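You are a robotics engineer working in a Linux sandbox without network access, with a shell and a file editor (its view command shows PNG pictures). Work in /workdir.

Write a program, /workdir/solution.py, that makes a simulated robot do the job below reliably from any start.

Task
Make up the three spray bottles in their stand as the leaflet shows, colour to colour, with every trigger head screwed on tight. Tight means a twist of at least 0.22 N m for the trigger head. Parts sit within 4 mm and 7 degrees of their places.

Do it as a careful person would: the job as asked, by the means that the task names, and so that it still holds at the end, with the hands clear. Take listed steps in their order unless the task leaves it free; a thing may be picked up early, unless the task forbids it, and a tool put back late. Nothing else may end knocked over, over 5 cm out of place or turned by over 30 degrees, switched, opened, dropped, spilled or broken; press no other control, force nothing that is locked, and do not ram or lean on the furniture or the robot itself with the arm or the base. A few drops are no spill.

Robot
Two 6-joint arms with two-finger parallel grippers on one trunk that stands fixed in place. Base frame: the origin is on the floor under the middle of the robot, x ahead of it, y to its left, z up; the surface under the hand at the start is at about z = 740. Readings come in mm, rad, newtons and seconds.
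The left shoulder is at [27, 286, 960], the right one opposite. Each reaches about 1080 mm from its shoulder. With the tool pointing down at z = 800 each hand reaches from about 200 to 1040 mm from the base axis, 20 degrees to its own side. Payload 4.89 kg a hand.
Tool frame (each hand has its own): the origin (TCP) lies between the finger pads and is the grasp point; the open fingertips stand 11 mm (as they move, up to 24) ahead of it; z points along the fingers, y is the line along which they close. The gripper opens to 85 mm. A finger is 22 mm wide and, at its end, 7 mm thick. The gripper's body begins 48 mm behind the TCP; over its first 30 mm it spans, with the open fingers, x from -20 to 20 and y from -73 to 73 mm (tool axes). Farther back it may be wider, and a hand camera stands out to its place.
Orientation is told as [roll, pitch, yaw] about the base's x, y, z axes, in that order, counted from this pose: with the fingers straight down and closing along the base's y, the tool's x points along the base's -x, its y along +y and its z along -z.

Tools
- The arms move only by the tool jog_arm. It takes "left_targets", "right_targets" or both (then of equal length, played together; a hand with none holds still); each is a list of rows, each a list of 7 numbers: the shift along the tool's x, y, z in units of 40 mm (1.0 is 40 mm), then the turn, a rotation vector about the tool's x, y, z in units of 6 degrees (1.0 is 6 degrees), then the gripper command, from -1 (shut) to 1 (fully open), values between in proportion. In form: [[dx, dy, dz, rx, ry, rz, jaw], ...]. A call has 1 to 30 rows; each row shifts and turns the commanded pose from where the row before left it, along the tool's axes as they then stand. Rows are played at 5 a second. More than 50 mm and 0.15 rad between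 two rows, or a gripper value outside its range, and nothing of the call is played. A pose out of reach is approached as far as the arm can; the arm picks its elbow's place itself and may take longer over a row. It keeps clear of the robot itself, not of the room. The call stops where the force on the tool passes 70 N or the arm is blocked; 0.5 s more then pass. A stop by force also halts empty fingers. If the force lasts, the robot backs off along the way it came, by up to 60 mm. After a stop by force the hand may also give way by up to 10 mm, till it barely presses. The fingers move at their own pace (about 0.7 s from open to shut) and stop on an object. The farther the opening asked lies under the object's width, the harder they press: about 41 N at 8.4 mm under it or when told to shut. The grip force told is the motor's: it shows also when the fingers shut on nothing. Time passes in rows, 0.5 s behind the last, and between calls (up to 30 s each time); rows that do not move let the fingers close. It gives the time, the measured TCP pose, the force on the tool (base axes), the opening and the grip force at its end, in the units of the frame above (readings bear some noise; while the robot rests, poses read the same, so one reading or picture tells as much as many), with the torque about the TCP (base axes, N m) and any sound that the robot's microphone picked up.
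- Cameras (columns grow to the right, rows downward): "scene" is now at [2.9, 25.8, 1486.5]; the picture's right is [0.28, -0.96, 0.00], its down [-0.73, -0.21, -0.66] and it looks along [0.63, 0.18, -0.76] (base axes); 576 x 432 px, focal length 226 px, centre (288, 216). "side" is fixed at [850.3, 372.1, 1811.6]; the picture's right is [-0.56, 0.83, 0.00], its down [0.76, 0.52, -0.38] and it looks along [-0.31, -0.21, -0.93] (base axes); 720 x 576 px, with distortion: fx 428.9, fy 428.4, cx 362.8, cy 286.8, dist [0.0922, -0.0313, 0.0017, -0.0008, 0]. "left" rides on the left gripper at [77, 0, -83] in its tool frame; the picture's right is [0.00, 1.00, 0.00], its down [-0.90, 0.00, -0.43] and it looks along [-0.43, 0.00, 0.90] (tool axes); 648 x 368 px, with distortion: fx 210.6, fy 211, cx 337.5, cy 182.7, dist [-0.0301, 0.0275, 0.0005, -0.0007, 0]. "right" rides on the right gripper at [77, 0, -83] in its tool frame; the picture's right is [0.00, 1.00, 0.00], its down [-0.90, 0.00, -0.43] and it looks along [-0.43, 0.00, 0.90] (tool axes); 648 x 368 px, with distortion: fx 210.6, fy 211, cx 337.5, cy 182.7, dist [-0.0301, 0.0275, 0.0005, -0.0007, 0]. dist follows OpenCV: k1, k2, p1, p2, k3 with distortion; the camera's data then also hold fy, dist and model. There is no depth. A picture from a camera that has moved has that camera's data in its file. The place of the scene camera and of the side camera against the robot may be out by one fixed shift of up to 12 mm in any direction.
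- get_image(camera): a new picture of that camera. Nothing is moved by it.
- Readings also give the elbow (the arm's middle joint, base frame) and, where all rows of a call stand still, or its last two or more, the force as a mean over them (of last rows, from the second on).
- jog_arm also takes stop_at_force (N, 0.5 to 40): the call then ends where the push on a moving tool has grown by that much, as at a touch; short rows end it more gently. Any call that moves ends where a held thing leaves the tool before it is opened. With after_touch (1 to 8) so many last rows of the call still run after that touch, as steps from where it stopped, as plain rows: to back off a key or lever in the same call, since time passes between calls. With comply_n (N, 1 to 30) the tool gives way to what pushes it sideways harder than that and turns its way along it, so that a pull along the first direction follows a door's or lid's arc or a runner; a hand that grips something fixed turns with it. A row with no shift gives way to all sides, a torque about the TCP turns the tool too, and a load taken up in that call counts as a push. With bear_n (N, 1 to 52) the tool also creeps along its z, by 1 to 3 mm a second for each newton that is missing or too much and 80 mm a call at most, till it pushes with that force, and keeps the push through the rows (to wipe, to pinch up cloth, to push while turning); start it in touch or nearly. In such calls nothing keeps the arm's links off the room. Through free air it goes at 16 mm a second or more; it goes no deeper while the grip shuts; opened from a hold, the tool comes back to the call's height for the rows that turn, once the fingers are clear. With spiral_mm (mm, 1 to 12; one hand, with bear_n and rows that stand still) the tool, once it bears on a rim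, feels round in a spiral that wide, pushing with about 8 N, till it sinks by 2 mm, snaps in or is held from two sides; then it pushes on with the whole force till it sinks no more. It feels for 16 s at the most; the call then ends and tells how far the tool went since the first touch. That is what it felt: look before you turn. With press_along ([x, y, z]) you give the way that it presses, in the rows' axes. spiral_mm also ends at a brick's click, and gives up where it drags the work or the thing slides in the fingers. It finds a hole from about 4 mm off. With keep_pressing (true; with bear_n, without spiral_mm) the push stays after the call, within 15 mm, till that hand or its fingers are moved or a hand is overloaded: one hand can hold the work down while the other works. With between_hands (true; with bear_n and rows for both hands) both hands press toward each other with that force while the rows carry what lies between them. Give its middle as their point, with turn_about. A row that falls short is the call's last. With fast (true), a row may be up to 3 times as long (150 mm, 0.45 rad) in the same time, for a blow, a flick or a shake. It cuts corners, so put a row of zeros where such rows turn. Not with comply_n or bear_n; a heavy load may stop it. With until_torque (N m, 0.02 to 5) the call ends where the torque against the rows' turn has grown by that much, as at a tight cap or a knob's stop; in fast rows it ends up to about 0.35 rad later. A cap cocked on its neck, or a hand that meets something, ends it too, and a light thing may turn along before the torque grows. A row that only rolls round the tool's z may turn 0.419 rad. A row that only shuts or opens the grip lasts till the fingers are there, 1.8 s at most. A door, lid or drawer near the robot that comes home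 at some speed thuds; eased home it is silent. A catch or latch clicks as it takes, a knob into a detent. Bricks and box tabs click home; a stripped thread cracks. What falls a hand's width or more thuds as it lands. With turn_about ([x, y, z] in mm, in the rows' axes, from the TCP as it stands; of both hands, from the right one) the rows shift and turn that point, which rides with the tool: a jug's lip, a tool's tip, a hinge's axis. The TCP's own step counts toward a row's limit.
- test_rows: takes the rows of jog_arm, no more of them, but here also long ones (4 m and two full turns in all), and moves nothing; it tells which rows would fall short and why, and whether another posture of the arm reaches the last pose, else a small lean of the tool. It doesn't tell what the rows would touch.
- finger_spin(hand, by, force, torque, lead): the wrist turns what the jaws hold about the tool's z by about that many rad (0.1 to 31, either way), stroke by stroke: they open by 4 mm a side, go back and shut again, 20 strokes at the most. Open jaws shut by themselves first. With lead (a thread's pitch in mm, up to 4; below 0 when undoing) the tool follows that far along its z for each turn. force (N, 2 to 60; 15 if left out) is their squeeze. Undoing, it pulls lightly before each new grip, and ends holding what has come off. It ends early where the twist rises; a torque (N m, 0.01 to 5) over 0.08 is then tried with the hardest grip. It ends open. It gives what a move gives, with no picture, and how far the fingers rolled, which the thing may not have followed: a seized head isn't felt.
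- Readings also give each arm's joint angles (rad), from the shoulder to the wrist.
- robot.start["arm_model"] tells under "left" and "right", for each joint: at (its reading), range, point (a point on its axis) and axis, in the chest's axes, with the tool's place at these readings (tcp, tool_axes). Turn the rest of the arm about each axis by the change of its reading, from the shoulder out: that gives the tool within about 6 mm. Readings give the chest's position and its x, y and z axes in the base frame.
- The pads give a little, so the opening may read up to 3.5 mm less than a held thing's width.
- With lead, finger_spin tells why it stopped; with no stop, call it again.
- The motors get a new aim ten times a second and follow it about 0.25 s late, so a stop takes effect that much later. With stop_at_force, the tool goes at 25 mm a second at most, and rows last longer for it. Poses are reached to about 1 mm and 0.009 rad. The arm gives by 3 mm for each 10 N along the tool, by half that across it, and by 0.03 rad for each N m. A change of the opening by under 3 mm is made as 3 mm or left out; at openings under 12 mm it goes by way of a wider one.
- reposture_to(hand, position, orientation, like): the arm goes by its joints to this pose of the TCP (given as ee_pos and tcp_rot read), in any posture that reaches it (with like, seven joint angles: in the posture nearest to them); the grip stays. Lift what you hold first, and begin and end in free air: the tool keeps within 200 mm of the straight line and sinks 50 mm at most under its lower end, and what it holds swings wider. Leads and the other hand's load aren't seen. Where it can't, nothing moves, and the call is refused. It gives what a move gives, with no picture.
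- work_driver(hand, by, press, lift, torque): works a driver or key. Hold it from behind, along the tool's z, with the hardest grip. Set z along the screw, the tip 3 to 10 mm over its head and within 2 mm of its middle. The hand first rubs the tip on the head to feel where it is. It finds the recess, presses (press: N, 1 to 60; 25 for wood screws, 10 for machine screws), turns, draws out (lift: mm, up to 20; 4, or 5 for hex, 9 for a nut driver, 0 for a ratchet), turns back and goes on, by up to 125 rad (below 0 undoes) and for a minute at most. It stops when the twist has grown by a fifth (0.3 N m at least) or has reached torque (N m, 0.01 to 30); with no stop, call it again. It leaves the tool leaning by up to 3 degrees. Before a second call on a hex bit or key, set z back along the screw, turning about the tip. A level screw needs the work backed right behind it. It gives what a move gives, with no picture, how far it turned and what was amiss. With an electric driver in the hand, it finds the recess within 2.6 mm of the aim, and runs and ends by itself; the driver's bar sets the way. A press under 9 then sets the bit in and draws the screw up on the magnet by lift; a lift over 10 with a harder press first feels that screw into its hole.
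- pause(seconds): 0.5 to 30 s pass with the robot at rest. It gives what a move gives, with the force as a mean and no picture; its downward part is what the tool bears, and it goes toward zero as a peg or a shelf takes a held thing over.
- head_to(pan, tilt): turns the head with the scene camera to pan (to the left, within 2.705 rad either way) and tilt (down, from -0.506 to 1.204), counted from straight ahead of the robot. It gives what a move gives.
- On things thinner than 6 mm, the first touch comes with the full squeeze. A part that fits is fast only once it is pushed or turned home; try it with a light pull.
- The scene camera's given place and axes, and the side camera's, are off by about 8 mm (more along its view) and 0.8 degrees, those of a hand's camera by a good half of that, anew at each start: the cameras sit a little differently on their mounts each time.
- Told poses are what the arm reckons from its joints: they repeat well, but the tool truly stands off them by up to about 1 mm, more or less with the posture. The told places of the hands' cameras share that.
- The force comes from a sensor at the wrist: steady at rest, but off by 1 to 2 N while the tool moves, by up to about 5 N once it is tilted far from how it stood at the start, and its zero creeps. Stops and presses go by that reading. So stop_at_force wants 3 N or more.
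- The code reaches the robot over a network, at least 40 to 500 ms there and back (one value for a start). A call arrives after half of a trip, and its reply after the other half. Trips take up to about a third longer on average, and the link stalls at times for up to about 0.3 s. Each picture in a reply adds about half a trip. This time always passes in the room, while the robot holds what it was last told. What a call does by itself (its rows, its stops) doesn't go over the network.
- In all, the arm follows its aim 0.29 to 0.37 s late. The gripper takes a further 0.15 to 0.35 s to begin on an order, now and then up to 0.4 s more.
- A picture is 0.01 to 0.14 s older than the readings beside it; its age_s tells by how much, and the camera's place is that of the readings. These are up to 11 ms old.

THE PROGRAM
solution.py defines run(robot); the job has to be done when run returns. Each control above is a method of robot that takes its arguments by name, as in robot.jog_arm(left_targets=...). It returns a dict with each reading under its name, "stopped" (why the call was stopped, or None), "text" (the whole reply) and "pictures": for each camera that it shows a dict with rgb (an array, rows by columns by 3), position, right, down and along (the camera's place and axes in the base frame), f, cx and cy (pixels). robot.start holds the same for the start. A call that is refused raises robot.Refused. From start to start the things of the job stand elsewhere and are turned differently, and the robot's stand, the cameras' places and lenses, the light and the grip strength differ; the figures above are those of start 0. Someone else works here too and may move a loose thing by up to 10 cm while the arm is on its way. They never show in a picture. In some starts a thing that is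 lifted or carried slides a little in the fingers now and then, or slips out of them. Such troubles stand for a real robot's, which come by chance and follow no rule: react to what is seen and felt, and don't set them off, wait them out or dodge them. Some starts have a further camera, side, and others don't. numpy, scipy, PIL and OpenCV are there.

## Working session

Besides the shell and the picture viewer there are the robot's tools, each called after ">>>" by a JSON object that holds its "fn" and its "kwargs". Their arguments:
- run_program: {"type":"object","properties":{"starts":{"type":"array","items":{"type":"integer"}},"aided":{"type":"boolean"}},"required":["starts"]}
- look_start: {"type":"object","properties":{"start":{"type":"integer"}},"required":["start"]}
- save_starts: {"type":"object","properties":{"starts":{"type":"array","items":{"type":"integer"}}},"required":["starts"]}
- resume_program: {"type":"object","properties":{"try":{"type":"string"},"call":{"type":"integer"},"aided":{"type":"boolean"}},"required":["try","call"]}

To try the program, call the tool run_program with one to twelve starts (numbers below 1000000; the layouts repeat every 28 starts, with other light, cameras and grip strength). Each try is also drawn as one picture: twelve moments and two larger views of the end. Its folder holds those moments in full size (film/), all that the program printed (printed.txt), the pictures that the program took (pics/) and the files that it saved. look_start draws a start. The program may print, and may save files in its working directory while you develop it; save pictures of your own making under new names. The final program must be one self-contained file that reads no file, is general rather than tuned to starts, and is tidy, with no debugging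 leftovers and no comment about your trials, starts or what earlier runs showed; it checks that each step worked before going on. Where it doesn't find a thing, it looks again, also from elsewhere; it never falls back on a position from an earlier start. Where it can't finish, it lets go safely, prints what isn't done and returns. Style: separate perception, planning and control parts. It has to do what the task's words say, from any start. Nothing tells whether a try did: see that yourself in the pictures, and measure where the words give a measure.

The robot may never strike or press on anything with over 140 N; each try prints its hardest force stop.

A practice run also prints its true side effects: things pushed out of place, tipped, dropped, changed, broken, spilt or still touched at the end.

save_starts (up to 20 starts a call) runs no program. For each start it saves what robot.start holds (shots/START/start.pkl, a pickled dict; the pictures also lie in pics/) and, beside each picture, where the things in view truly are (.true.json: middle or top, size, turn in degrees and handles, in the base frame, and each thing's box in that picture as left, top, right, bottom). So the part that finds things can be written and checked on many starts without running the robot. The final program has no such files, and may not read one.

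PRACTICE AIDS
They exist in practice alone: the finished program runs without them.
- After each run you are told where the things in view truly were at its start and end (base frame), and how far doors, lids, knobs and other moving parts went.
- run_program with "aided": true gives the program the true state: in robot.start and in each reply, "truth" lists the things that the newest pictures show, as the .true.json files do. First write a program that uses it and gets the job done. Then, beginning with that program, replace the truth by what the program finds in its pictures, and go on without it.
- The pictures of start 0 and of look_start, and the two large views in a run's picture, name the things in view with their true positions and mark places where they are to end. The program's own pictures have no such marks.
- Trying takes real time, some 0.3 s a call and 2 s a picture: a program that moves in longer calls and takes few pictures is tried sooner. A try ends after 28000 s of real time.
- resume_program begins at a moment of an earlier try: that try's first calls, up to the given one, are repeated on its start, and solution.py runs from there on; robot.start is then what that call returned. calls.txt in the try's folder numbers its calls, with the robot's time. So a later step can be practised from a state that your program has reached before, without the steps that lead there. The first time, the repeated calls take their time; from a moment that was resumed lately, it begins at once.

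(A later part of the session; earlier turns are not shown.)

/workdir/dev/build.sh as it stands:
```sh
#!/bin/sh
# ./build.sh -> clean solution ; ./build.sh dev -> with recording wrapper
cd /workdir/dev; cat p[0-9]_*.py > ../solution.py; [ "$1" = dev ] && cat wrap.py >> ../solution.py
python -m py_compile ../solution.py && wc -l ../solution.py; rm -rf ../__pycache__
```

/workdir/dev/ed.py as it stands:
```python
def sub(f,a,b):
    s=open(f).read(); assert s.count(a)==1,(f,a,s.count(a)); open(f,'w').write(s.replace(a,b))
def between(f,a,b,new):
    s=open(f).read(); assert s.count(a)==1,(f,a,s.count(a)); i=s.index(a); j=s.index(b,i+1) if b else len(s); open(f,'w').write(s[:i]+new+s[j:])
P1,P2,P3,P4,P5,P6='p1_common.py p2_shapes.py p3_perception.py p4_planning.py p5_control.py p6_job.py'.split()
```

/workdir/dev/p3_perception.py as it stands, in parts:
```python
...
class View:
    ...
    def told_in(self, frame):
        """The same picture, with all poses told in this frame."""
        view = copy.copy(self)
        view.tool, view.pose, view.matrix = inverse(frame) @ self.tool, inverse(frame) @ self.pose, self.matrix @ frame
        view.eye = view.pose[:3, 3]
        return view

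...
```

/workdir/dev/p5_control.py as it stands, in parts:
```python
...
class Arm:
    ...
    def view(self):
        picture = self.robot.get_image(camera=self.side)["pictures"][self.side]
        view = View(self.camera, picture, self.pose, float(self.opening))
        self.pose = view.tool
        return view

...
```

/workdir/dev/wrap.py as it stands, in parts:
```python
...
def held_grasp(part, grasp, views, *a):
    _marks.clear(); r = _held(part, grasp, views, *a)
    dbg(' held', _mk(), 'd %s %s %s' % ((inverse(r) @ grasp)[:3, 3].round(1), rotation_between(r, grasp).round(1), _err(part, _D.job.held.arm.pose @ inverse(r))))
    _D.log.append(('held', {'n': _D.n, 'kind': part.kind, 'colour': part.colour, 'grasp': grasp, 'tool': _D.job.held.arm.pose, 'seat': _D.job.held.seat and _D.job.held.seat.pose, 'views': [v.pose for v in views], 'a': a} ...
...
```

```bash
cd /workdir/dev; cat p6_job.py
```

```text
# ======================================================================================
# The job
# ======================================================================================

SURVEY = {
    "right": [(470, -330, 1080, 0, 15, 0), (580, -200, 1090, -80, 10, 0), (720, -300, 1070, 0, 5, -10),
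              (720, -60, 1070, 20, 0, 0), (560, -120, 1090, 80, 10, 0), (460, -30, 1080, 10, 15, 10),
              (540, -330, 1080, 80, 0, -10)],
    "left": [(470, 720, 1080, 10, 15, 0), (580, 660, 1090, 80, 10, 0), (700, 720, 1080, 0, 5, 10),
             (600, 560, 1080, -80, 10, 10), (740, 470, 1070, 15, 0, 0), (700, 200, 1070, 0, 5, -10),
             (560, 260, 1090, -80, 10, 0), (470, 150, 1080, 0, 15, 0), (540, 380, 1080, 80, 5, -10),
             (470, 440, 1070, 0, 15, 0)]}
DROPS_IN_FROM = {"bottle": 15, "collar": 12, "tube": 10, "head": 7}
PROBING_STEP = {"bottle": 6, "collar": 4, "tube": 7, "head": 3}
SLIDING_ROOM = {"bottle": 20, "collar": 6, "tube": 0, "head": 28}
THREAD_ANGLE = 740.0
TIGHTENING_TORQUE = 0.36
JAMMING_TORQUE = 0.25
POCKET_PLAY = 6.0


class Job:
    """The steps of the leaflet, each checked and, where it went wrong, taken again."""

    def __init__(self, robot):
        self.arms = {side: Arm(robot, side) for side in PARKING}
        for arm, other in itertools.permutations(self.arms.values()):
            arm.other = other
        self.scene = Scene()
        self.planner = Planner(self.scene, list(self.arms.values()))
        self.working = None
        self.held = None
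        self.pockets = {}

    def do(self):
        scene = self.scene
        self.survey()
        self.read_stand()
        for parts in (scene.bottles.values(), scene.collars, scene.tubes, scene.heads.values()):
            self.fit_all(list(parts))

    # ---- getting about

    def use(self, arm):
        """Makes way for this arm: the other one goes to its parking place, unless it holds something."""
        if self.working not in (None, arm) and not self.working.gripping:
            self.travel(self.working, PARKING[self.working.side])
        self.working = arm

    def held_by(self, arm):
        return self.held if self.held and self.held.arm is arm else None

    def travel(self, arm, goal, onward=()):
        """Takes a hand, and what it holds, to a pose; only if it could also go on along the onward poses."""
        self.use(arm)
        held = self.held_by(arm)
        spheres = held.spheres if held else hand_spheres(round(float(arm.opening)))
        routes = self.planner.routes(arm, arm.pose, goal, spheres, held and held.part)
        path = next((path for path in routes if arm.can_follow([*path, *onward])), None)
        if path is None:
            self.planner.shun(goal)
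            raise Blocked("no way there")
        arrived = arm.follow(path)
        self.check_hold()
        if not arrived:
            self.planner.shun(goal)
            arm.rise(25)
            raise Blocked("stopped on the way")

    # ---- looking

    def survey(self):
        """Takes pictures of the whole table with both hands' cameras, from above all that stands on it."""
        for arm in self.arms.values():
            arm.rise(max(1110 - arm.pose[2, 3], 1))
        triplets = []
        for side, stations in SURVEY.items():
            arm, taken = self.arms[side], []
            arm.other.follow([PARKING[arm.other.side]])
            for station in stations:
                taken.append(arm.views(tool_pose(station[:3], *station[3:]) @ TRIPLET))
            arm.camera.calibrate([view for triplet in taken for view in triplet[:2]])
            for view in itertools.chain(*taken):
                view.settle()
            triplets += taken
            self.working = arm
        self.scene.take_in(triplets, self.scene.parts)
        self.scene.find_spots([triplet[0] for triplet in triplets])

    def look(self, point, distance, arm=None, subject=None, toward=UP):
        """Three pictures of a point, from places next to each other."""
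        arms = [arm] if arm else [self.held.arm] if self.held else self.planner.arms
        held = self.held_by(arms[0])
        for _ in range(6):
            found = self.planner.viewpoint(point, distance, arms, held.spheres if held else hand_spheres(85), subject, toward)
            if found is None:
                break
            arm, poses = found
            with contextlib.suppress(Blocked):
                self.travel(arm, poses[0], poses[1:])
                if held:
                    return held.masked(arm.views(poses))
                arm.set_opening(85)
                return arm.views(poses)
        raise Blocked("no place to look from")

    def find(self, part):
        """Looks for a part that isn't where it was: on the seats near that place, then ever farther from it."""
        scene, near = self.scene, part.last_seen
        with contextlib.suppress(Blocked):
            if self.find_on_seat(part):
                return
        places = sorted(block((330, 560, 790), range(-380, 800, 230), (TABLE,)), key=lambda place: np.linalg.norm(place - near))
        sights = [(np.r_[near[:2], TABLE], side) for side in ((0, 0, 1), (-1, 1, 2), (-1, -1, 2))]
        for place, toward in sights + [(place, UP) for place in places]:
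            with contextlib.suppress(Blocked):
                first = self.look(place, 340, toward=np.array(toward))
                scene.take_in([first], [part], (place[:2] - 300, place[:2] + 300))
                if part.pose is not None:
                    other_side = unit((part.middle - first[0].eye) * (1, 1, 0)) + 3 * UP
                    second = self.look(part.middle, 240, subject=part, toward=other_side)
                    if scene.choose(part, first + second, [part.pose]):
                        return
            part.pose = None
        raise Failure(f"the {part.name} is nowhere to be seen")

    def find_on_seat(self, part):
        """Whether a part has dropped onto a seat near where it was lost; it may sit there, or be perched on it."""
        for seat in self.seats(part):
            targets = self.targets(part, seat)
            if np.linalg.norm((targets[0, :3, 3] - part.last_seen)[:2]) < 70:
                views = self.look(apply(targets[0], part.shape.vertices[-1] * UP), 240)
                if part.kind != "head" and self.scene.sits(part, targets[0], views):
                    part.pose, part.seat, part.done = targets[0], seat, True
                    return True
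                turns = targets if part.kind == "head" else targets[:1]
                part.seat = seat
                for height in (-2, 14, 28):
                    if self.scene.choose(part, views, shift(z=height) @ turns, tries=len(turns)):
                        part.seat = seat if part.kind == "head" else None
                        return True
                part.seat = None
        return False

    def find_stand(self):
        """Looks where the stand is now, with all that sits in it. Tells how far it has moved."""
        stand = self.scene.stand
        corners = apply(stand.pose, STAND.vertices)
        for toward in (0, 0, 1), (-1, 1, 2), (-1, -1, 2):
            if self.scene.look_closely(stand, self.look(stand.middle, 400, subject=stand, toward=np.array(toward))):
                return np.abs(apply(stand.pose, STAND.vertices) - corners).max()
        raise Trouble("the stand can't be made out")

    def read_stand(self):
        """Looks at the stand's long sides till its front and the colour of each pocket are plain."""
        stand, views = self.scene.stand, []
        if stand.pose is None:
            self.find(stand)
        for x, side in itertools.product((0, -90, 90), (-1, 1)):
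            with contextlib.suppress(Blocked):
                toward = stand.pose[:3, :3] @ (0, side, 1)
                views += self.look(apply(stand.pose, (x, 28 * side, 30)), 280, subject=stand, toward=toward)
            self.scene.choose(stand, views, [stand.pose])
            front, colours, sureness = read_marks(stand.pose, views)
            if sureness > 3:
                break
        stand.pose, self.pockets = front, dict(zip(colours, POCKETS))

    # ---- choosing what to do

    def seats(self, part):
        """What a part can still go on."""
        if part.kind in ("stand", "bottle"):
            return [self.scene.stand] * (part.kind == "bottle")
        taken = [other.seat for other in self.scene.parts if other.kind == part.kind and other is not part]
        return [bottle for bottle in self.scene.bottles.values()
                if bottle not in taken and (part.kind != "head" or bottle.colour == part.colour)]

    def targets(self, part, seat):
        """The poses in which a part sits on its seat. For a head, the first is the handiest to start its thread from."""
        x = self.pockets[part.colour] if part.kind == "bottle" else 0
        yaws = np.arange(0, 360, 180 if part.kind == "bottle" else 15)
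        if part.kind == "head":
            front = 180 * round(yaw_of(inverse(seat.pose) @ self.scene.stand.pose) / 180)
            yaws = front + THREAD_ANGLE - 2 * POCKET_PLAY + yaws
        return np.array([seat.pose @ shift(x, 0, SEAT_HEIGHTS[part.kind]) @ turn(z=yaw) for yaw in yaws])

    def plan(self, part, seat):
        return self.planner.next_move(part, part.pose, seat, part.pose[None] if part.seat else self.targets(part, seat))

    def plan_surely(self, part, seat):
        """The best move whose end the robot itself finds clear of its body."""
        for _ in range(6):
            move = self.plan(part, seat)
            if move is None or part.seat:
                return move
            self.use(move.arm)
            placing = move.target @ move.grasp
            routes = self.planner.routes(move.arm, move.arm.pose, shift(z=move.hover) @ placing, move.spheres, part)
            path = next(routes, None)
            if path is None or move.arm.can_follow([*path, placing]):
                return move
            self.planner.shun(placing)
        return None

    def choose_work(self, parts):
        """The part to fit next and its seat, such that the other parts get seats that suit them too."""
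        pairs = [(part, seat) for part in parts for seat in self.seats(part)]
        if parts[0].kind in ("bottle", "head"):
            return min(pairs, key=lambda pair: (not pair[0].seat, pair[0].troubles // 2, tilt_of(pair[0].pose) // 30))
        moves = [self.plan(*pair) for pair in pairs]
        costs = np.reshape([move.cost + 3 * (move.arm is not self.working) if move else 1e3 for move in moves], (len(parts), -1))
        rows, columns = linear_sum_assignment(costs)
        first = np.argmin(costs[rows, columns] + [1e3 * (part.troubles // 2) for part in parts])
        return pairs[rows[first] * costs.shape[1] + columns[first]]

    def fit_all(self, parts):
        """Puts each of three parts of a kind on its seat."""
        part = None
        for _ in range(30):
            for lost in parts:
                if lost.pose is None:
                    self.find(lost)
            left = [part for part in parts if not part.done]
            if not left:
                return
            if part not in left:
                part, seat = self.choose_work(left)
            try:
                self.advance(part, seat)
            except Trouble as trouble:
                print(f"{part.name}: {trouble}; trying again")
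                self.let_go()
                part.troubles += 1
                if part.troubles > 9:
                    break
                part = None
        raise Failure(f"the {parts[0].kind}s could not all be fitted")

    def advance(self, part, seat):
        """Looks at a part closely, and takes it one step on: toward its seat, onto it, or down its thread."""
        move = self.plan(part, seat)
        point = (part.pose @ move.grasp)[:3, 3] if move else part.middle
        for _ in range(2):
            views, before = self.look(point, 200, move and move.arm, part), part.middle
            if not self.scene.look_closely(part, views):
                part.lose(before)
                raise Trouble("it isn't where it was")
            point = part.middle
            if np.linalg.norm(point - before) < 25:
                break
        if part.kind == "head":
            offset = part.pose[:3, 3] - self.targets(part, seat)[0, :3, 3]
            part.seat = seat if np.abs(offset).max() < 9 else None
        move = self.plan_surely(part, seat)
        if move is None:
            self.planner.shun(views[0].tool)
            raise Trouble("no room to take it")
        self.take(move, views)
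        if part.seat:
            self.screw_on(move)
        else:
            self.lift(move)
            self.put(move)
            self.release(move)
            if move.seat:
                self.check_seat(move)

    # ---- taking and putting

    def take(self, move, views):
        """Grips a part, after making sure on the way down that it hasn't been moved."""
        arm, part = move.arm, move.part
        grasping = part.pose @ move.grasp
        self.travel(arm, grasping @ shift(z=-STAND_OFF), [grasping, shift(*move.lift[-1]) @ grasping])
        arm.set_opening(move.grip.opening)
        try:
            for back in (32, 0):
                view = arm.view()
                if not self.scene.still_there(part, view, views):
                    raise Trouble("it has been moved")
                views, grasping = [*views, view], part.pose @ move.grasp
                arm.follow([grasping @ shift(z=(inverse(grasping) @ arm.pose)[2, 3])])
                if arm.feel_to(grasping @ shift(z=-back)) > 4:
                    self.planner.shun(grasping)
                    raise Trouble("the hand met something")
            if arm.stopped:
                arm.follow([arm.pose @ shift(z=-1.5)])
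            if part.kind != "tube" and not self.scene.still_there(part, arm.view(), views):
                raise Trouble("it isn't between the fingers")
            arm.set_opening(move.grip.squeeze)
            if not arm.holds(move.grip):
                self.planner.shun(grasping)
                raise Trouble("the grip failed")
        except Trouble:
            arm.set_opening(move.grip.opening)
            arm.follow([grasping @ shift(z=-STAND_OFF)])
            raise
        self.held, move.origin = move, part.pose

    def lift(self, move):
        arm, start = move.arm, move.arm.pose
        lifted = arm.follow([shift(*step) @ start for step in move.lift], stop_at_force=20)
        self.check_hold()
        if not lifted:
            self.planner.shun(start)
            raise Trouble("it is caught on something")
        move.part.turned = 0.0

    def check_hold(self):
        move = self.held
        if move and not move.arm.holds(move.grip):
            self.held = None
            move.part.lose(apply(move.arm.pose @ inverse(move.grasp), move.part.shape.middle), dropped=True)
            move.arm.set_opening(move.grip.opening)
            move.arm.rise(30)
            raise Trouble("it slipped out of the fingers")

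    def approach(self, move):
        """Brings the held part high over its target. Gives views of both."""
        arm, resting = move.arm, move.target @ move.grasp
        high, low = (shift(z=move.hover + room) @ resting for room in (SLIDING_ROOM[move.part.kind], 0))
        for way in [[self.planner.peek(move, high), high]] * (move.seat is not None) + [[high], [low]]:
            with contextlib.suppress(Blocked):
                self.travel(arm, way[0], [*way[1:], resting])
                views = arm.views(way)
                self.check_hold()
                return views
        raise Blocked("no way there")

    def inspect(self, move):
        """Has the other hand's camera look from the side how the part lies between the fingers."""
        arm, part = move.arm, move.part
        part.pose = arm.pose @ inverse(move.grasp)
        sides = [side * arm.pose[:3, 1] + 0.5 * UP for side in (1, -1)]
        arm.other.set_opening(85)
        with arm.other.excursion(), contextlib.suppress(Blocked):
            views = self.look(part.middle - 20 * UP, 260, arm.other, part, sides)
            views = [view.without(gripper_shape(move.grip.width), arm.pose) for view in views]
            tool = self.scene.frame_shown(move.seat, views) @ arm.pose
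            move.grasp = held_grasp(part, move.grasp, [view.told_in(tool) for view in views])
        self.working = arm

    def aim(self, move, warily):
        """Brings the held part just over its target, going by what the cameras show of both."""
        arm, part, seat = move.arm, move.part, move.seat
        plain = part.kind in ("bottle", "collar")
        for _ in range(3):
            views = self.approach(move)
            if plain:
                squash = min((arm.opening + 0.2) / move.grip.width, 1) if part.kind == "bottle" else 1
                own_views = [view.told_in(view.tool) for view in views]
                move.grasp = held_grasp(part, move.grasp, own_views, squash, 5 if warily else 0.5)
            if not seat:
                break
            on_seat = inverse(seat.pose) @ move.target
            moved = not self.scene.sight_seat(seat, move.masked(views)) and self.find_stand() > 5
            move.target = seat.pose @ on_seat
            if not moved:
                break
        else:
            raise Trouble("its seat isn't where it was")
        if not arm.is_at(views[-1].tool, 5, 2):
            self.travel(arm, views[-1].tool)
        if seat and (warily or not plain):
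            self.inspect(move)
        arrived = arm.follow([shift(z=move.hover) @ move.target @ move.grasp], stop_at_force=10)
        self.check_hold()
        if not arrived:
            raise Trouble("it can't be brought over its place")

    def put(self, move):
        """Lowers the held part till it rests on its target; where it meets a rim, it is tried all round that place."""
        arm, kind = move.arm, move.part.kind
        slack, beyond = (DROPS_IN_FROM[kind], 3) if move.seat else (11, 15)
        rings = [lathe((radius * PROBING_STEP[kind], 0))[first::5][:6] for radius, first in ((1, 0), (1.75, 2))]
        rounds = [[offset] for offset in rings[0]] if kind == "tube" else rings
        for attempt, offsets in enumerate([[], []] + rounds * (move.seat is not None)):
            self.aim(move, attempt > 0)
            resting_tool = move.target @ move.grasp
            for x, y, _ in offsets if len(offsets) else [np.zeros(3)]:
                if x or y:
                    arm.follow([shift(x, y, move.hover) @ resting_tool])
                arm.feel_to(shift(x, y, -beyond) @ resting_tool)
                self.check_hold()
                if arm.pose[2, 3] < resting_tool[2, 3] + slack:
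                    return
                arm.rise(resting_tool[2, 3] + move.hover - arm.pose[2, 3])
        raise Trouble("it doesn't go in")

    def release(self, move):
        """Opens the fingers and draws the hand back. A finger between cap and trigger must touch neither."""
        arm, part = move.arm, move.part
        part.pose, self.held = arm.pose @ inverse(move.grasp), None
        if part.kind == "head" and tilt_of(part.pose) < 20 and tilt_of(arm.pose) < 130:
            arm.set_opening(move.grip.width + 7)
            arm.feel_to(shift(*-18 * unit(arm.pose[:3, 2] * (1, 1, 0)) - 2 * UP) @ arm.pose)
        else:
            arm.set_opening(move.grip.opening)
        arm.follow([arm.pose @ shift(z=-STAND_OFF)])

    def check_seat(self, move):
        """Makes sure that a part has stayed on its seat."""
        part, scene = move.part, self.scene
        part.pose, top = move.target, apply(move.target, part.shape.vertices[-1] * UP)
        if not (scene.sits(part, move.target, [move.arm.view()]) or scene.sits(part, move.target, self.look(top, 220))):
            part.lose(top, dropped=True)
            raise Trouble("it isn't plainly on its seat")
        part.seat, part.done = move.seat, part.kind != "head"

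    def let_go(self):
        """Puts a part that is still in the hand back where it came from, or else gently down where it is."""
        move = self.held
        if move and not move.part.seat:
            move.target, move.seat = move.origin, None
            try:
                self.put(move)
            except Trouble:
                if self.held:
                    underside = apply(move.arm.pose @ inverse(move.grasp), move.part.shape.vertices)[:, 2].min()
                    move.arm.feel_to(shift(z=TABLE - underside) @ move.arm.pose, 4)
                    self.release(move)
                    move.part.lose(move.part.middle, dropped=True)
        if self.held:
            self.release(move)

    # ---- screwing

    def twist(self, move, angle, step, pitch=THREAD_PITCH, **options):
        """Turns the held head about its neck and along its thread, giving way to its push; below zero is on."""
        arm, head = move.arm, move.part
        before, turned = head.pose, head.turned
        give = np.clip(0.12 * (arm.load - np.clip(arm.load, -1.5, 1.5)), -1, 1)

        def pose(by):
            sunk = np.clip([turned, turned - by], 0, THREAD_ANGLE) * pitch / 360
            return shift(*give + (sunk[0] - sunk[1]) * UP) @ before @ turn(z=by)

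        poses = [before, *map(pose, np.linspace(0, angle, int(abs(angle) / step) + 2)[1:])]
        arm.jog(np.array(poses) @ move.grasp, **options)
        by = angle / 2 + wrap(yaw_of(arm.pose @ inverse(move.grasp)) - yaw_of(before) - angle / 2)
        head.pose, head.turned = pose(by), turned - by
        self.check_hold()

    def regrip(self, move, sense):
        """Lets go of a head on its neck, turns the hand back by half a turn and takes the head again."""
        arm, head = move.arm, move.part
        arm.set_opening(move.grip.opening)
        self.held = None
        arm.follow([shift(z=48) @ head.pose @ turn(z=-sense * angle) @ move.grasp for angle in (0, 90, 180)])
        move.grasp = turn(z=180) @ move.grasp
        if arm.feel_to(head.pose @ move.grasp) > 3:
            arm.rise(STAND_OFF)
            raise Trouble("the hand met something")
        arm.set_opening(move.grip.squeeze)
        self.held = move

    def unscrew(self, move):
        """Turns a head back to the start of its thread, and on till that jams its bottle in the pocket."""
        arm, head, running = move.arm, move.part, True
        while head.turned > -30:
            room = self.planner.twist_room(arm, 1) - 3
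            if room < 3:
                self.regrip(move, 1)
            elif head.turned > THREAD_ANGLE - 25:
                self.twist(move, min(room, 30), 2)
            elif running and head.turned > 20:
                self.twist(move, min(room, head.turned - 15, 230), 8, until_torque=JAMMING_TORQUE)
                running = not arm.stopped
            elif arm.twisting > -JAMMING_TORQUE:
                self.twist(move, 1.2, 2)
            else:
                break
        head.turned = 0.0
        return arm.twisting <= -JAMMING_TORQUE

    def set_on_anew(self, move, angle):
        """Lifts a head off its jammed bottle, turns it by this angle and lowers it onto the thread again."""
        arm, head = move.arm, move.part
        resting = head.pose
        head.pose = shift(z=9) @ resting
        arm.follow([blend(resting, head.pose, share) @ move.grasp for share in (0.2, 0.5, 1)])
        for _ in range(2):
            self.twist(move, angle / 2, 8, pitch=0, until_torque=JAMMING_TORQUE)
        head.pose, head.turned = shift(z=-9) @ head.pose, 0.0
        arm.feel_to(shift(z=-2) @ head.pose @ move.grasp, 4)

    def start_thread(self, move):
        """Brings a head to the start of its thread, turned such that its nozzle will end at the front."""
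        head, start = move.part, yaw_of(self.scene.stand.pose) + THREAD_ANGLE - POCKET_PLAY
        for attempt in range(7):
            engaged = self.unscrew(move)
            angle = wrap(start - yaw_of(head.pose))
            if engaged and abs(angle) < 2.5 + attempt / 2:
                return
            ways = [way - 2 for way in (angle, angle - np.copysign(360, angle), np.copysign(80, angle))
                    if abs(way) < self.planner.twist_room(move.arm, np.sign(way)) - 6]
            if ways:
                self.set_on_anew(move, ways[0])
            else:
                self.twist(move, -3, 2)
                self.regrip(move, np.sign(angle))
        raise Trouble("its thread doesn't bite")

    def tighten(self, move):
        """Runs a head down its thread, then turns it by small steps till the torque at rest is enough."""
        arm, head, running = move.arm, move.part, True
        while arm.twisting < TIGHTENING_TORQUE:
            room, ahead = self.planner.twist_room(arm, -1) - 3, THREAD_ANGLE - 20 - head.turned
            if ahead < -230:
                raise Trouble("it doesn't run down its thread")
            if room < 8:
                self.regrip(move, -1)
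            elif running and ahead > 5:
                self.twist(move, -min(room, ahead, 230), 8, until_torque=0.15)
                running = not arm.stopped
            else:
                self.twist(move, -2.5 if arm.twisting < 0.1 else -1, 3)

    def screw_on(self, move):
        """Screws a head on tight and turns its bottle straight. If the nozzle isn't at the front, it is to be done again."""
        head = move.part
        self.start_thread(move)
        self.tighten(move)
        turned, askew = head.turned, wrap(yaw_of(head.pose) + POCKET_PLAY - yaw_of(self.scene.stand.pose))
        self.twist(move, POCKET_PLAY - np.clip(askew / 2, -3, 3), 1.5, pitch=0)
        head.turned, move.target = turned, head.pose
        self.release(move)
        if turned < THREAD_ANGLE - 120:
            raise Trouble("it has jammed on its thread")
        self.check_seat(move)
        head.rounds += 1
        head.done = abs(askew) < 6 or head.rounds > 2

    # ---- ending

    def finish(self):
        """Lets go of what is held, takes the hands away and tells what isn't done."""
        with contextlib.suppress(Trouble):
            self.let_go()
            self.use(None)
        left = [part.name for part in self.scene.parts[1:] if not part.done]
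        print("Not done: " + ", ".join(left) if left else "All three bottles are made up.")


def run(robot):
    job = Job(robot)
    try:
        job.do()
    except (Failure, Trouble, robot.Refused) as problem:
        print("Giving up:", problem)
    job.finish()
```

```bash
cd /workdir/dev; cat p1_common.py p5_control.py; grep -n "def held_grasp" -A40 p3_perception.py
```

```text
"""Makes up three spray bottles in their stand: bottles, collars, dip tubes, trigger heads.

Parts of this file: geometry and part shapes, perception, planning, control, the job.
Lengths are in mm; a pose is a 4 x 4 matrix in the robot's base frame.
"""
import contextlib
import copy
import dataclasses
import functools
import itertools

import cv2
import numpy as np
from scipy import ndimage
from scipy.optimize import least_squares, linear_sum_assignment
from scipy.spatial import ConvexHull, cKDTree
from scipy.spatial.transform import Rotation

# ======================================================================================
# Geometry
# ======================================================================================

TABLE = 740.0
TABLE_EDGE = 185.0
UP = np.array([0.0, 0.0, 1.0])
DEG = np.pi / 180
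PINCH = 16.0


def shift(x=0.0, y=0.0, z=0.0):
    pose = np.eye(4)
    pose[:3, 3] = x, y, z
    return pose


def turn(x=0.0, y=0.0, z=0.0):
    """The pose that turns by this rotation vector, in degrees."""
    pose = np.eye(4)
    pose[:3, :3] = cv2.Rodrigues(np.array([x, y, z], float) * DEG)[0]
    return pose


def inverse(pose):
    return np.linalg.inv(pose)


def apply(pose, points):
    return np.asarray(points, float) @ pose[:3, :3].T + pose[:3, 3]


def unit(vectors):
    return vectors / np.maximum(np.linalg.norm(vectors, axis=-1, keepdims=True), 1e-12)


def wrap(degrees, period=360.0):
    return (degrees + period / 2) % period - period / 2


def yaw_of(pose):
    return np.arctan2(pose[1, 0] - pose[0, 1], pose[0, 0] + pose[1, 1]) / DEG


def tilt_of(pose):
    return np.arccos(np.clip(pose[2, 2], -1, 1)) / DEG


def rotation_between(a, b):
    """The rotation vector from pose a to pose b, in degrees about the axes of a."""
    return Rotation.from_matrix(a[:3, :3].T @ b[:3, :3]).as_rotvec() / DEG


def gap(a, b):
    """How far apart two poses are, in mm and in degrees."""
    return np.linalg.norm(a[:3, 3] - b[:3, 3]), np.linalg.norm(rotation_between(a, b))


def blend(a, b, share):
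    place = a[:3, 3] + share * (b[:3, 3] - a[:3, 3])
    return shift(*(place - a[:3, 3])) @ a @ turn(*(share * rotation_between(a, b)))


def tool_pose(place, yaw=0.0, pitch=0.0, roll=0.0):
    """A pose of the tool; with no angles the fingers point straight down."""
    return shift(*place) @ turn(z=yaw) @ turn(y=pitch) @ turn(x=roll) @ turn(y=180)


def fingertip(opening):
    """How far the fingertips stand ahead of the TCP: they swing on links as they close."""
    return np.sqrt(57.15 ** 2 - (opening / 2 - 5.5) ** 2) - 32.6



# ======================================================================================
# Control
# ======================================================================================

class Trouble(Exception):
    """A step didn't work out; it may be taken again."""


class Blocked(Trouble):
    """A hand can't get somewhere."""


class Failure(Exception):
    """The job can't be finished."""


class Arm:
    """One arm with its gripper and camera: it follows poses, and keeps its latest readings."""

    def __init__(self, robot, side):
        self.robot, self.side = robot, side
        self.kinematics = Kinematics(robot.start["arm_model"][side], np.array(robot.start["chest position"]))
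        self.camera = Camera(robot.start["pictures"][side])
        self.other = None
        self.asked = 85.0
        self.trail = []
        self.note(robot.start)
        self.idle = self.force, self.torque

    def note(self, reply):
        place, angles, self.opening, self.force, self.torque = (
            np.array(reply[f"{self.side}_{name}"], float) for name in ("ee_pos", "tcp_rot", "opening", "ft_force", "ft_torque"))
        self.pose = tool_pose(place, *angles[::-1] / DEG)
        self.stopped = reply.get("stopped")

    def view(self):
        picture = self.robot.get_image(camera=self.side)["pictures"][self.side]
        view = View(self.camera, picture, self.pose, float(self.opening))
        self.pose = view.tool
        return view

    def views(self, poses):
        """A picture from each of these poses, which lie close together."""
        views = []
        for pose in poses:
            if not self.is_at(pose, 1.5, 0.5):
                self.follow([pose])
            views.append(self.view())
        return views

    def rows(self, poses):
        """The rows that make the steps from each of these poses to the next."""
        return [[*map(float, np.r_[(inverse(a) @ b)[:3, 3] / 40, rotation_between(a, b) / 6]), min(self.asked / 42.5 - 1, 1.0)]
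                for a, b in zip(poses, poses[1:])]

    def jog(self, poses, **options):
        self.note(self.robot.jog_arm(**{f"{self.side}_targets": self.rows(poses)}, **options))

    def can_follow(self, path):
        """Whether the robot finds this path in reach and clear of itself."""
        poses = [path[k] for k in np.unique(np.linspace(0, len(path) - 1, 30).round().astype(int))]
        try:
            return "fall short" not in self.robot.test_rows(**{f"{self.side}_targets": self.rows([self.pose, *poses])})["text"]
        except self.robot.Refused:
            return True

    def follow(self, path, **options):
        """Goes through these poses on straight lines. Tells whether it has arrived."""
        poses = []
        for a, b in zip([self.pose, *path], path):
            count = int(max(np.divide(gap(a, b), (46, 8)))) + 1
            poses += [blend(a, b, (k + 1) / count) for k in range(count)]
        for first in range(0, len(poses), 30):
            batch = poses[first:first + 30]
            self.trail.append(self.pose)
            self.jog([self.pose, *batch], **options)
            self.trail += [] if self.stopped else batch[:-1]
            if not self.stopped and not self.is_at(batch[-1], 3, 1.5) and self.is_at(batch[-1], 40, 8):
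                self.jog([self.pose, batch[-1]], **options)
            if self.stopped or not self.is_at(batch[-1], 5, 2):
                return False
        return True

    @contextlib.contextmanager
    def excursion(self):
        """Afterwards the hand goes back by the way it came."""
        self.trail = []
        yield
        if not self.follow(self.trail[::-1]):
            raise Blocked("no way back")

    def is_at(self, pose, millimetres, degrees):
        return all(np.less(gap(self.pose, pose), (millimetres, degrees)))

    def feel_to(self, goal, force=5.0):
        """Goes straight to a goal, slowly at first and at last, till it touches something. Gives the way left."""
        start, length = self.pose, max(gap(self.pose, goal)[0], 0.1)
        stations = np.linspace(0, length, int(length / 2.3) + 2)[1:]
        stations = stations[(stations < 30) | (stations > length - 22)]
        self.follow([blend(start, goal, station / length) for station in stations], stop_at_force=force)
        return gap(self.pose, goal)[0]

    def rise(self, height):
        return self.follow([shift(z=height) @ self.pose])

    def set_opening(self, width):
        if width != self.asked:
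            self.asked, self.idle = width, (self.force, self.torque)
            self.jog([self.pose, self.pose])

    @property
    def load(self):
        """The force from what the fingers have shut on."""
        return self.force - self.idle[0]

    @property
    def twisting(self):
        """The clockwise torque on what the fingers have shut on."""
        return self.torque[2] - self.idle[1][2]

    @property
    def gripping(self):
        return self.opening > self.asked + 2.5

    def holds(self, grip):
        return self.gripping and abs(self.opening - grip.width) < 5
603:def held_grasp(part, grasp, views, squash=1.0, spin=0.5):
604-    """The tool's pose in the frame of the part that it holds: as it was, unless the views plainly show a slide.
605-
606-    The views are told in the tool's frame. The squash is the share of its width that the fingers leave to the part,
607-    and the spin is how far it may have turned about its own axis.
608-    """
609-    pressed, held = np.diag([1, squash, 1, 1]), inverse(grasp)
610-    axes = np.column_stack([np.cross((0, 1, 0), held[:3, 2]), (0, 1, 0), held[:3, 2]])
611-
612-    def trial(drop, swing, play):
613-        guess = shift(z=PINCH) @ turn(y=swing) @ shift(z=-PINCH) @ held @ shift(z=-drop)
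614-        pose, mark = fit(part.shape, pressed @ guess, views, play, (8, 6, 4, 3, 2, 2, 2), axes, (0, 0, PINCH))
615-        return inverse(pose @ inverse(pressed @ guess) @ guess), mark
616-
617-    drops, step, play = {"bottle": ((0, 12), 7, (0.5, 0.3, 3, 0.3, 4)), "collar": ((0, 6), 12, (2, 0.3, 3, 0.3, 6)),
618-                         "tube": ((0,), 3, (1, 0.5, 2, 1, 3)), "head": ((0, 10, 20), 10, (3, 0.3, 4, 0.3, 6))}[part.kind]
619-    swings = np.arange(-(30 // step), 30 // step + 1) * step
620-    kept, mark = trial(0, 0, (0.2, 0.2, 0.2, 0.1, 0.2, 0.3))
621-    moved, better = max((trial(drop, swing, (*play, spin)) for drop in drops for swing in swings), key=lambda result: result[1])
622-    return moved if better > max(mark + 0.12, Scene.FAIR[part.kind] + 0.1) else kept
```

```bash
cd /workdir/dev; python - <<'E'
from ed import *
sub(P6,"move.grasp = held_grasp(part, move.grasp, [view.told_in(tool) for view in views])","spin = 4 if part.kind == \"head\" else 0.5\n            move.grasp = held_grasp(part, move.grasp, [view.told_in(tool) for view in views], spin=spin)")
E
./build.sh dev; cat resume.txt | tail -3; cat wrap.py | head -80; df -h /workdir | tail -1
```

```text
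2063 ../solution.py
024_start50 565
024_start54 520


# ---- development wrapper (not part of the final program)
import pickle, time, traceback, builtins, os, glob
np.set_printoptions(suppress=True, linewidth=200, precision=2)
_KEY = {'stand': 'bottle stand', 'collar': 'warning collar', 'tube': 'dip tube', 'head': 'trigger head', 'red': 'washroom refill bottle', 'blue': 'glass refill bottle', 'green': 'counter refill bottle'}
class _D: lines = []; log = []; truth = []; t = 0; echo = False; n = 0; pre = []
def dbg(*a):
    s = '%d %.0f ' % (_D.n, _D.t) + ' '.join(str(x) for x in a); _D.lines.append(s)
    if _D.echo: builtins.print(s)
def print(*a): dbg('!!', *a); builtins.print(_D.n, *a)
class Rec:
    def __init__(s, robot):
        s.robot, s.start, s.Refused = robot, robot.start, robot.Refused
        _D.log.append(('start', {}, robot.start)); _D.log += _D.pre
    def __getattr__(s, name):
        def call(**kw):
            try: r = getattr(s.robot, name)(**kw)
            except s.Refused as e:
                _D.log.append((name, kw, str(e))); dbg('REFUSED', name, e); raise
            q = dict(r); q['pictures'] = {k: {a: b for a, b in p.items() if a != 'rgb'} for k, p in (r.get('pictures') or {}).items()}
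            _D.log.append((name, kw, q)); _D.t = r.get('t', _D.t); _D.n += 1
            if name == 'get_image': _D.truth = r.get('truth') or []
            if name == 'test_rows' and 'fall short' in r['text']: dbg('test_rows', r['text'][:220].replace('\n', ' '))
            if name == 'jog_arm':
                side = 'left' if 'left_targets' in kw else 'right'; o = {k: v for k, v in kw.items() if 'targets' not in k and k != 'press_along'}
                if r['stopped'] or r.get('heard') or 'spiral_mm' in o:
                    dbg('  jog', side[0], len(kw[side + '_targets']), o, r[side + '_ee_pos'], 'yaw %.1f' % np.degrees(r[side + '_tcp_rot'][2]), 'F', r[side + '_ft_force'], 'Tz', r[side + '_ft_torque'][2], 'o', r[side + '_opening'], (r['stopped'] or '')[:60], r.get('heard') or '')
            return r
        return call
def _err(part, pose):
    T = [t for t in _D.truth if t['name'] == _KEY.get(part.kind, _KEY.get(part.colour))]
    if pose is None: return 'None'
    m = apply(pose, part.shape.middle); s = '%s y%.0f t%.0f' % (m.round(1), yaw_of(pose), tilt_of(pose))
    if T:
        t = min(T, key=lambda t: np.linalg.norm(m - t['centre'])); s += ' err %s (y%.0f t%.0f)' % ((m - t['centre']).round(1), t['yaw'], t['tilt'])
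    return s
def _hook(cls, name, after=None, before=None):
    f = getattr(cls, name)
    def g(*a, **k):
        if before: before(*a, **k)
        r = f(*a, **k)
        try:
            if after: after(r, *a, **k)
        except Exception as e: dbg('hook failed', name, e)
        return r
    setattr(cls, name, g)
_fit = fit; _marks = []
def fit(*a, **k):
    r = _fit(*a, **k); _marks.append(r[1]); return r
_clear = lambda *a, **k: _marks.clear()
_mk = lambda: ' '.join('%.2f' % m for m in (_marks if len(_marks) < 5 else [_marks[0], max(_marks)])) + (' (%d fits)' % len(_marks) if len(_marks) > 4 else '')
_hook(Scene, 'look_closely', lambda r, s, p, t: dbg('close', p.name, r, _mk(), _err(p, p.pose)), _clear)
_hook(Scene, 'still_there', lambda r, s, p, v, e: dbg(' still', r, _mk(), _err(p, p.pose)), _clear)
_hook(Scene, 'sight_seat', lambda r, s, p, v: dbg(' seat', p.name, r, _mk(), _err(p, p.pose)), _clear)
_hook(Scene, 'sits', lambda r, s, p, t, v: dbg(' sits', r, _mk(), _err(p, t)), _clear)
_hook(Scene, 'take_in', lambda r, s, *a: dbg('take_in', 'missing', [p.name for p in s.parts if p.pose is None], len(s.clutter)))
_hook(Job, 'read_stand', lambda r, s: dbg('stand', s.pockets, _err(s.scene.stand, s.scene.stand.pose)))
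_hook(Job, 'take', None, lambda s, m, v: dbg('PICK', m.part.name, m.arm.side, 'g%d L%.0f cost %.1f' % (GRIPS[m.part.kind].index(m.grip), 180 - tilt_of(m.grasp), m.cost), '->', m.seat.name if m.seat else m.target[:2, 3].round(), 'SLIDE' * (len(m.lift) > 1)))
_hook(Job, 'put', lambda r, s, m: dbg(' put', 'o %.1f' % m.arm.opening, 'rel target', ((m.arm.pose @ inverse(m.grasp))[:3, 3] - m.target[:3, 3]).round(1)))
_hook(Job, 'find', None, lambda s, p: dbg('FIND', p.name, p.last_seen.round()))
_hook(Job, 'twist', lambda r, s, m, a, *k, **o: dbg('  twist %.1f yaw %.1f turned %.1f Tz %.3f F %s dz %.1f o %.1f' % (a, yaw_of(m.part.pose), m.part.turned, m.arm.twisting, m.arm.load, (m.arm.pose @ inverse(m.grasp))[2, 3] - m.part.pose[2, 3], m.arm.opening)))
_hook(Job, 'screw_on', lambda r, s, m: dbg('SCREWED', m.part.name, 'turned %.1f' % m.part.turned, m.part.done, _err(m.part, m.part.pose)))
_hook(Job, 'set_on_anew', None, lambda s, m, a: dbg(' ANEW %.1f' % a))
def _checkpoint(s, part, seat):
    sc = s.scene; ix = lambda p: None if p is None else sc.parts.index(p)
    parts = [{k: (ix(v) if k == 'seat' else v) for k, v in vars(p).items() if k != 'shape'} for p in sc.parts]
    cams = {k: (a.camera.correction, a.camera.gain, a.camera.mount, a.asked) for k, a in s.arms.items()}
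    pickle.dump((parts, sc.clutter.astype(np.float32), sc.spots, cams, s.planner.shunned, s.pockets, s.working and s.working.side), open('ck_%d.pkl' % _D.n, 'wb'))
    dbg('CK', part.name)
def _restore(s, f):
    sc = s.scene; parts, c, sc.spots, cams, s.planner.shunned, s.pockets, *_, w = pickle.load(open(f, 'rb')); sc.clutter = c.astype(float)
    for p, q in zip(sc.parts, parts): vars(p).update(q); p.seat = None if p.seat is None else sc.parts[p.seat]; p.dropped |= p.troubles > 0; p.troubles = 0
    for k, a in s.arms.items(): a.camera.correction, a.camera.gain, a.camera.mount, a.asked = cams[k]
    s.working = s.arms.get(w)
_hook(Job, 'advance', None, _checkpoint)
_hook(Job, '__init__', lambda r, s, *a: setattr(_D, 'job', s))
_hook(Scene, 'frame_shown', lambda r, s, p, v: dbg(' frame', _mk(), (apply(r, p.pose[:3, 3]) - p.pose[:3, 3]).round(1), 'sight', v[0].pose[:3, 2], 'y', _D.job.held.arm.pose[:3, 1]), _clear)
_held, _rm = held_grasp, read_marks
def held_grasp(part, grasp, views, *a):
/dev/vda        252G  6.8G   75G   9% /
```

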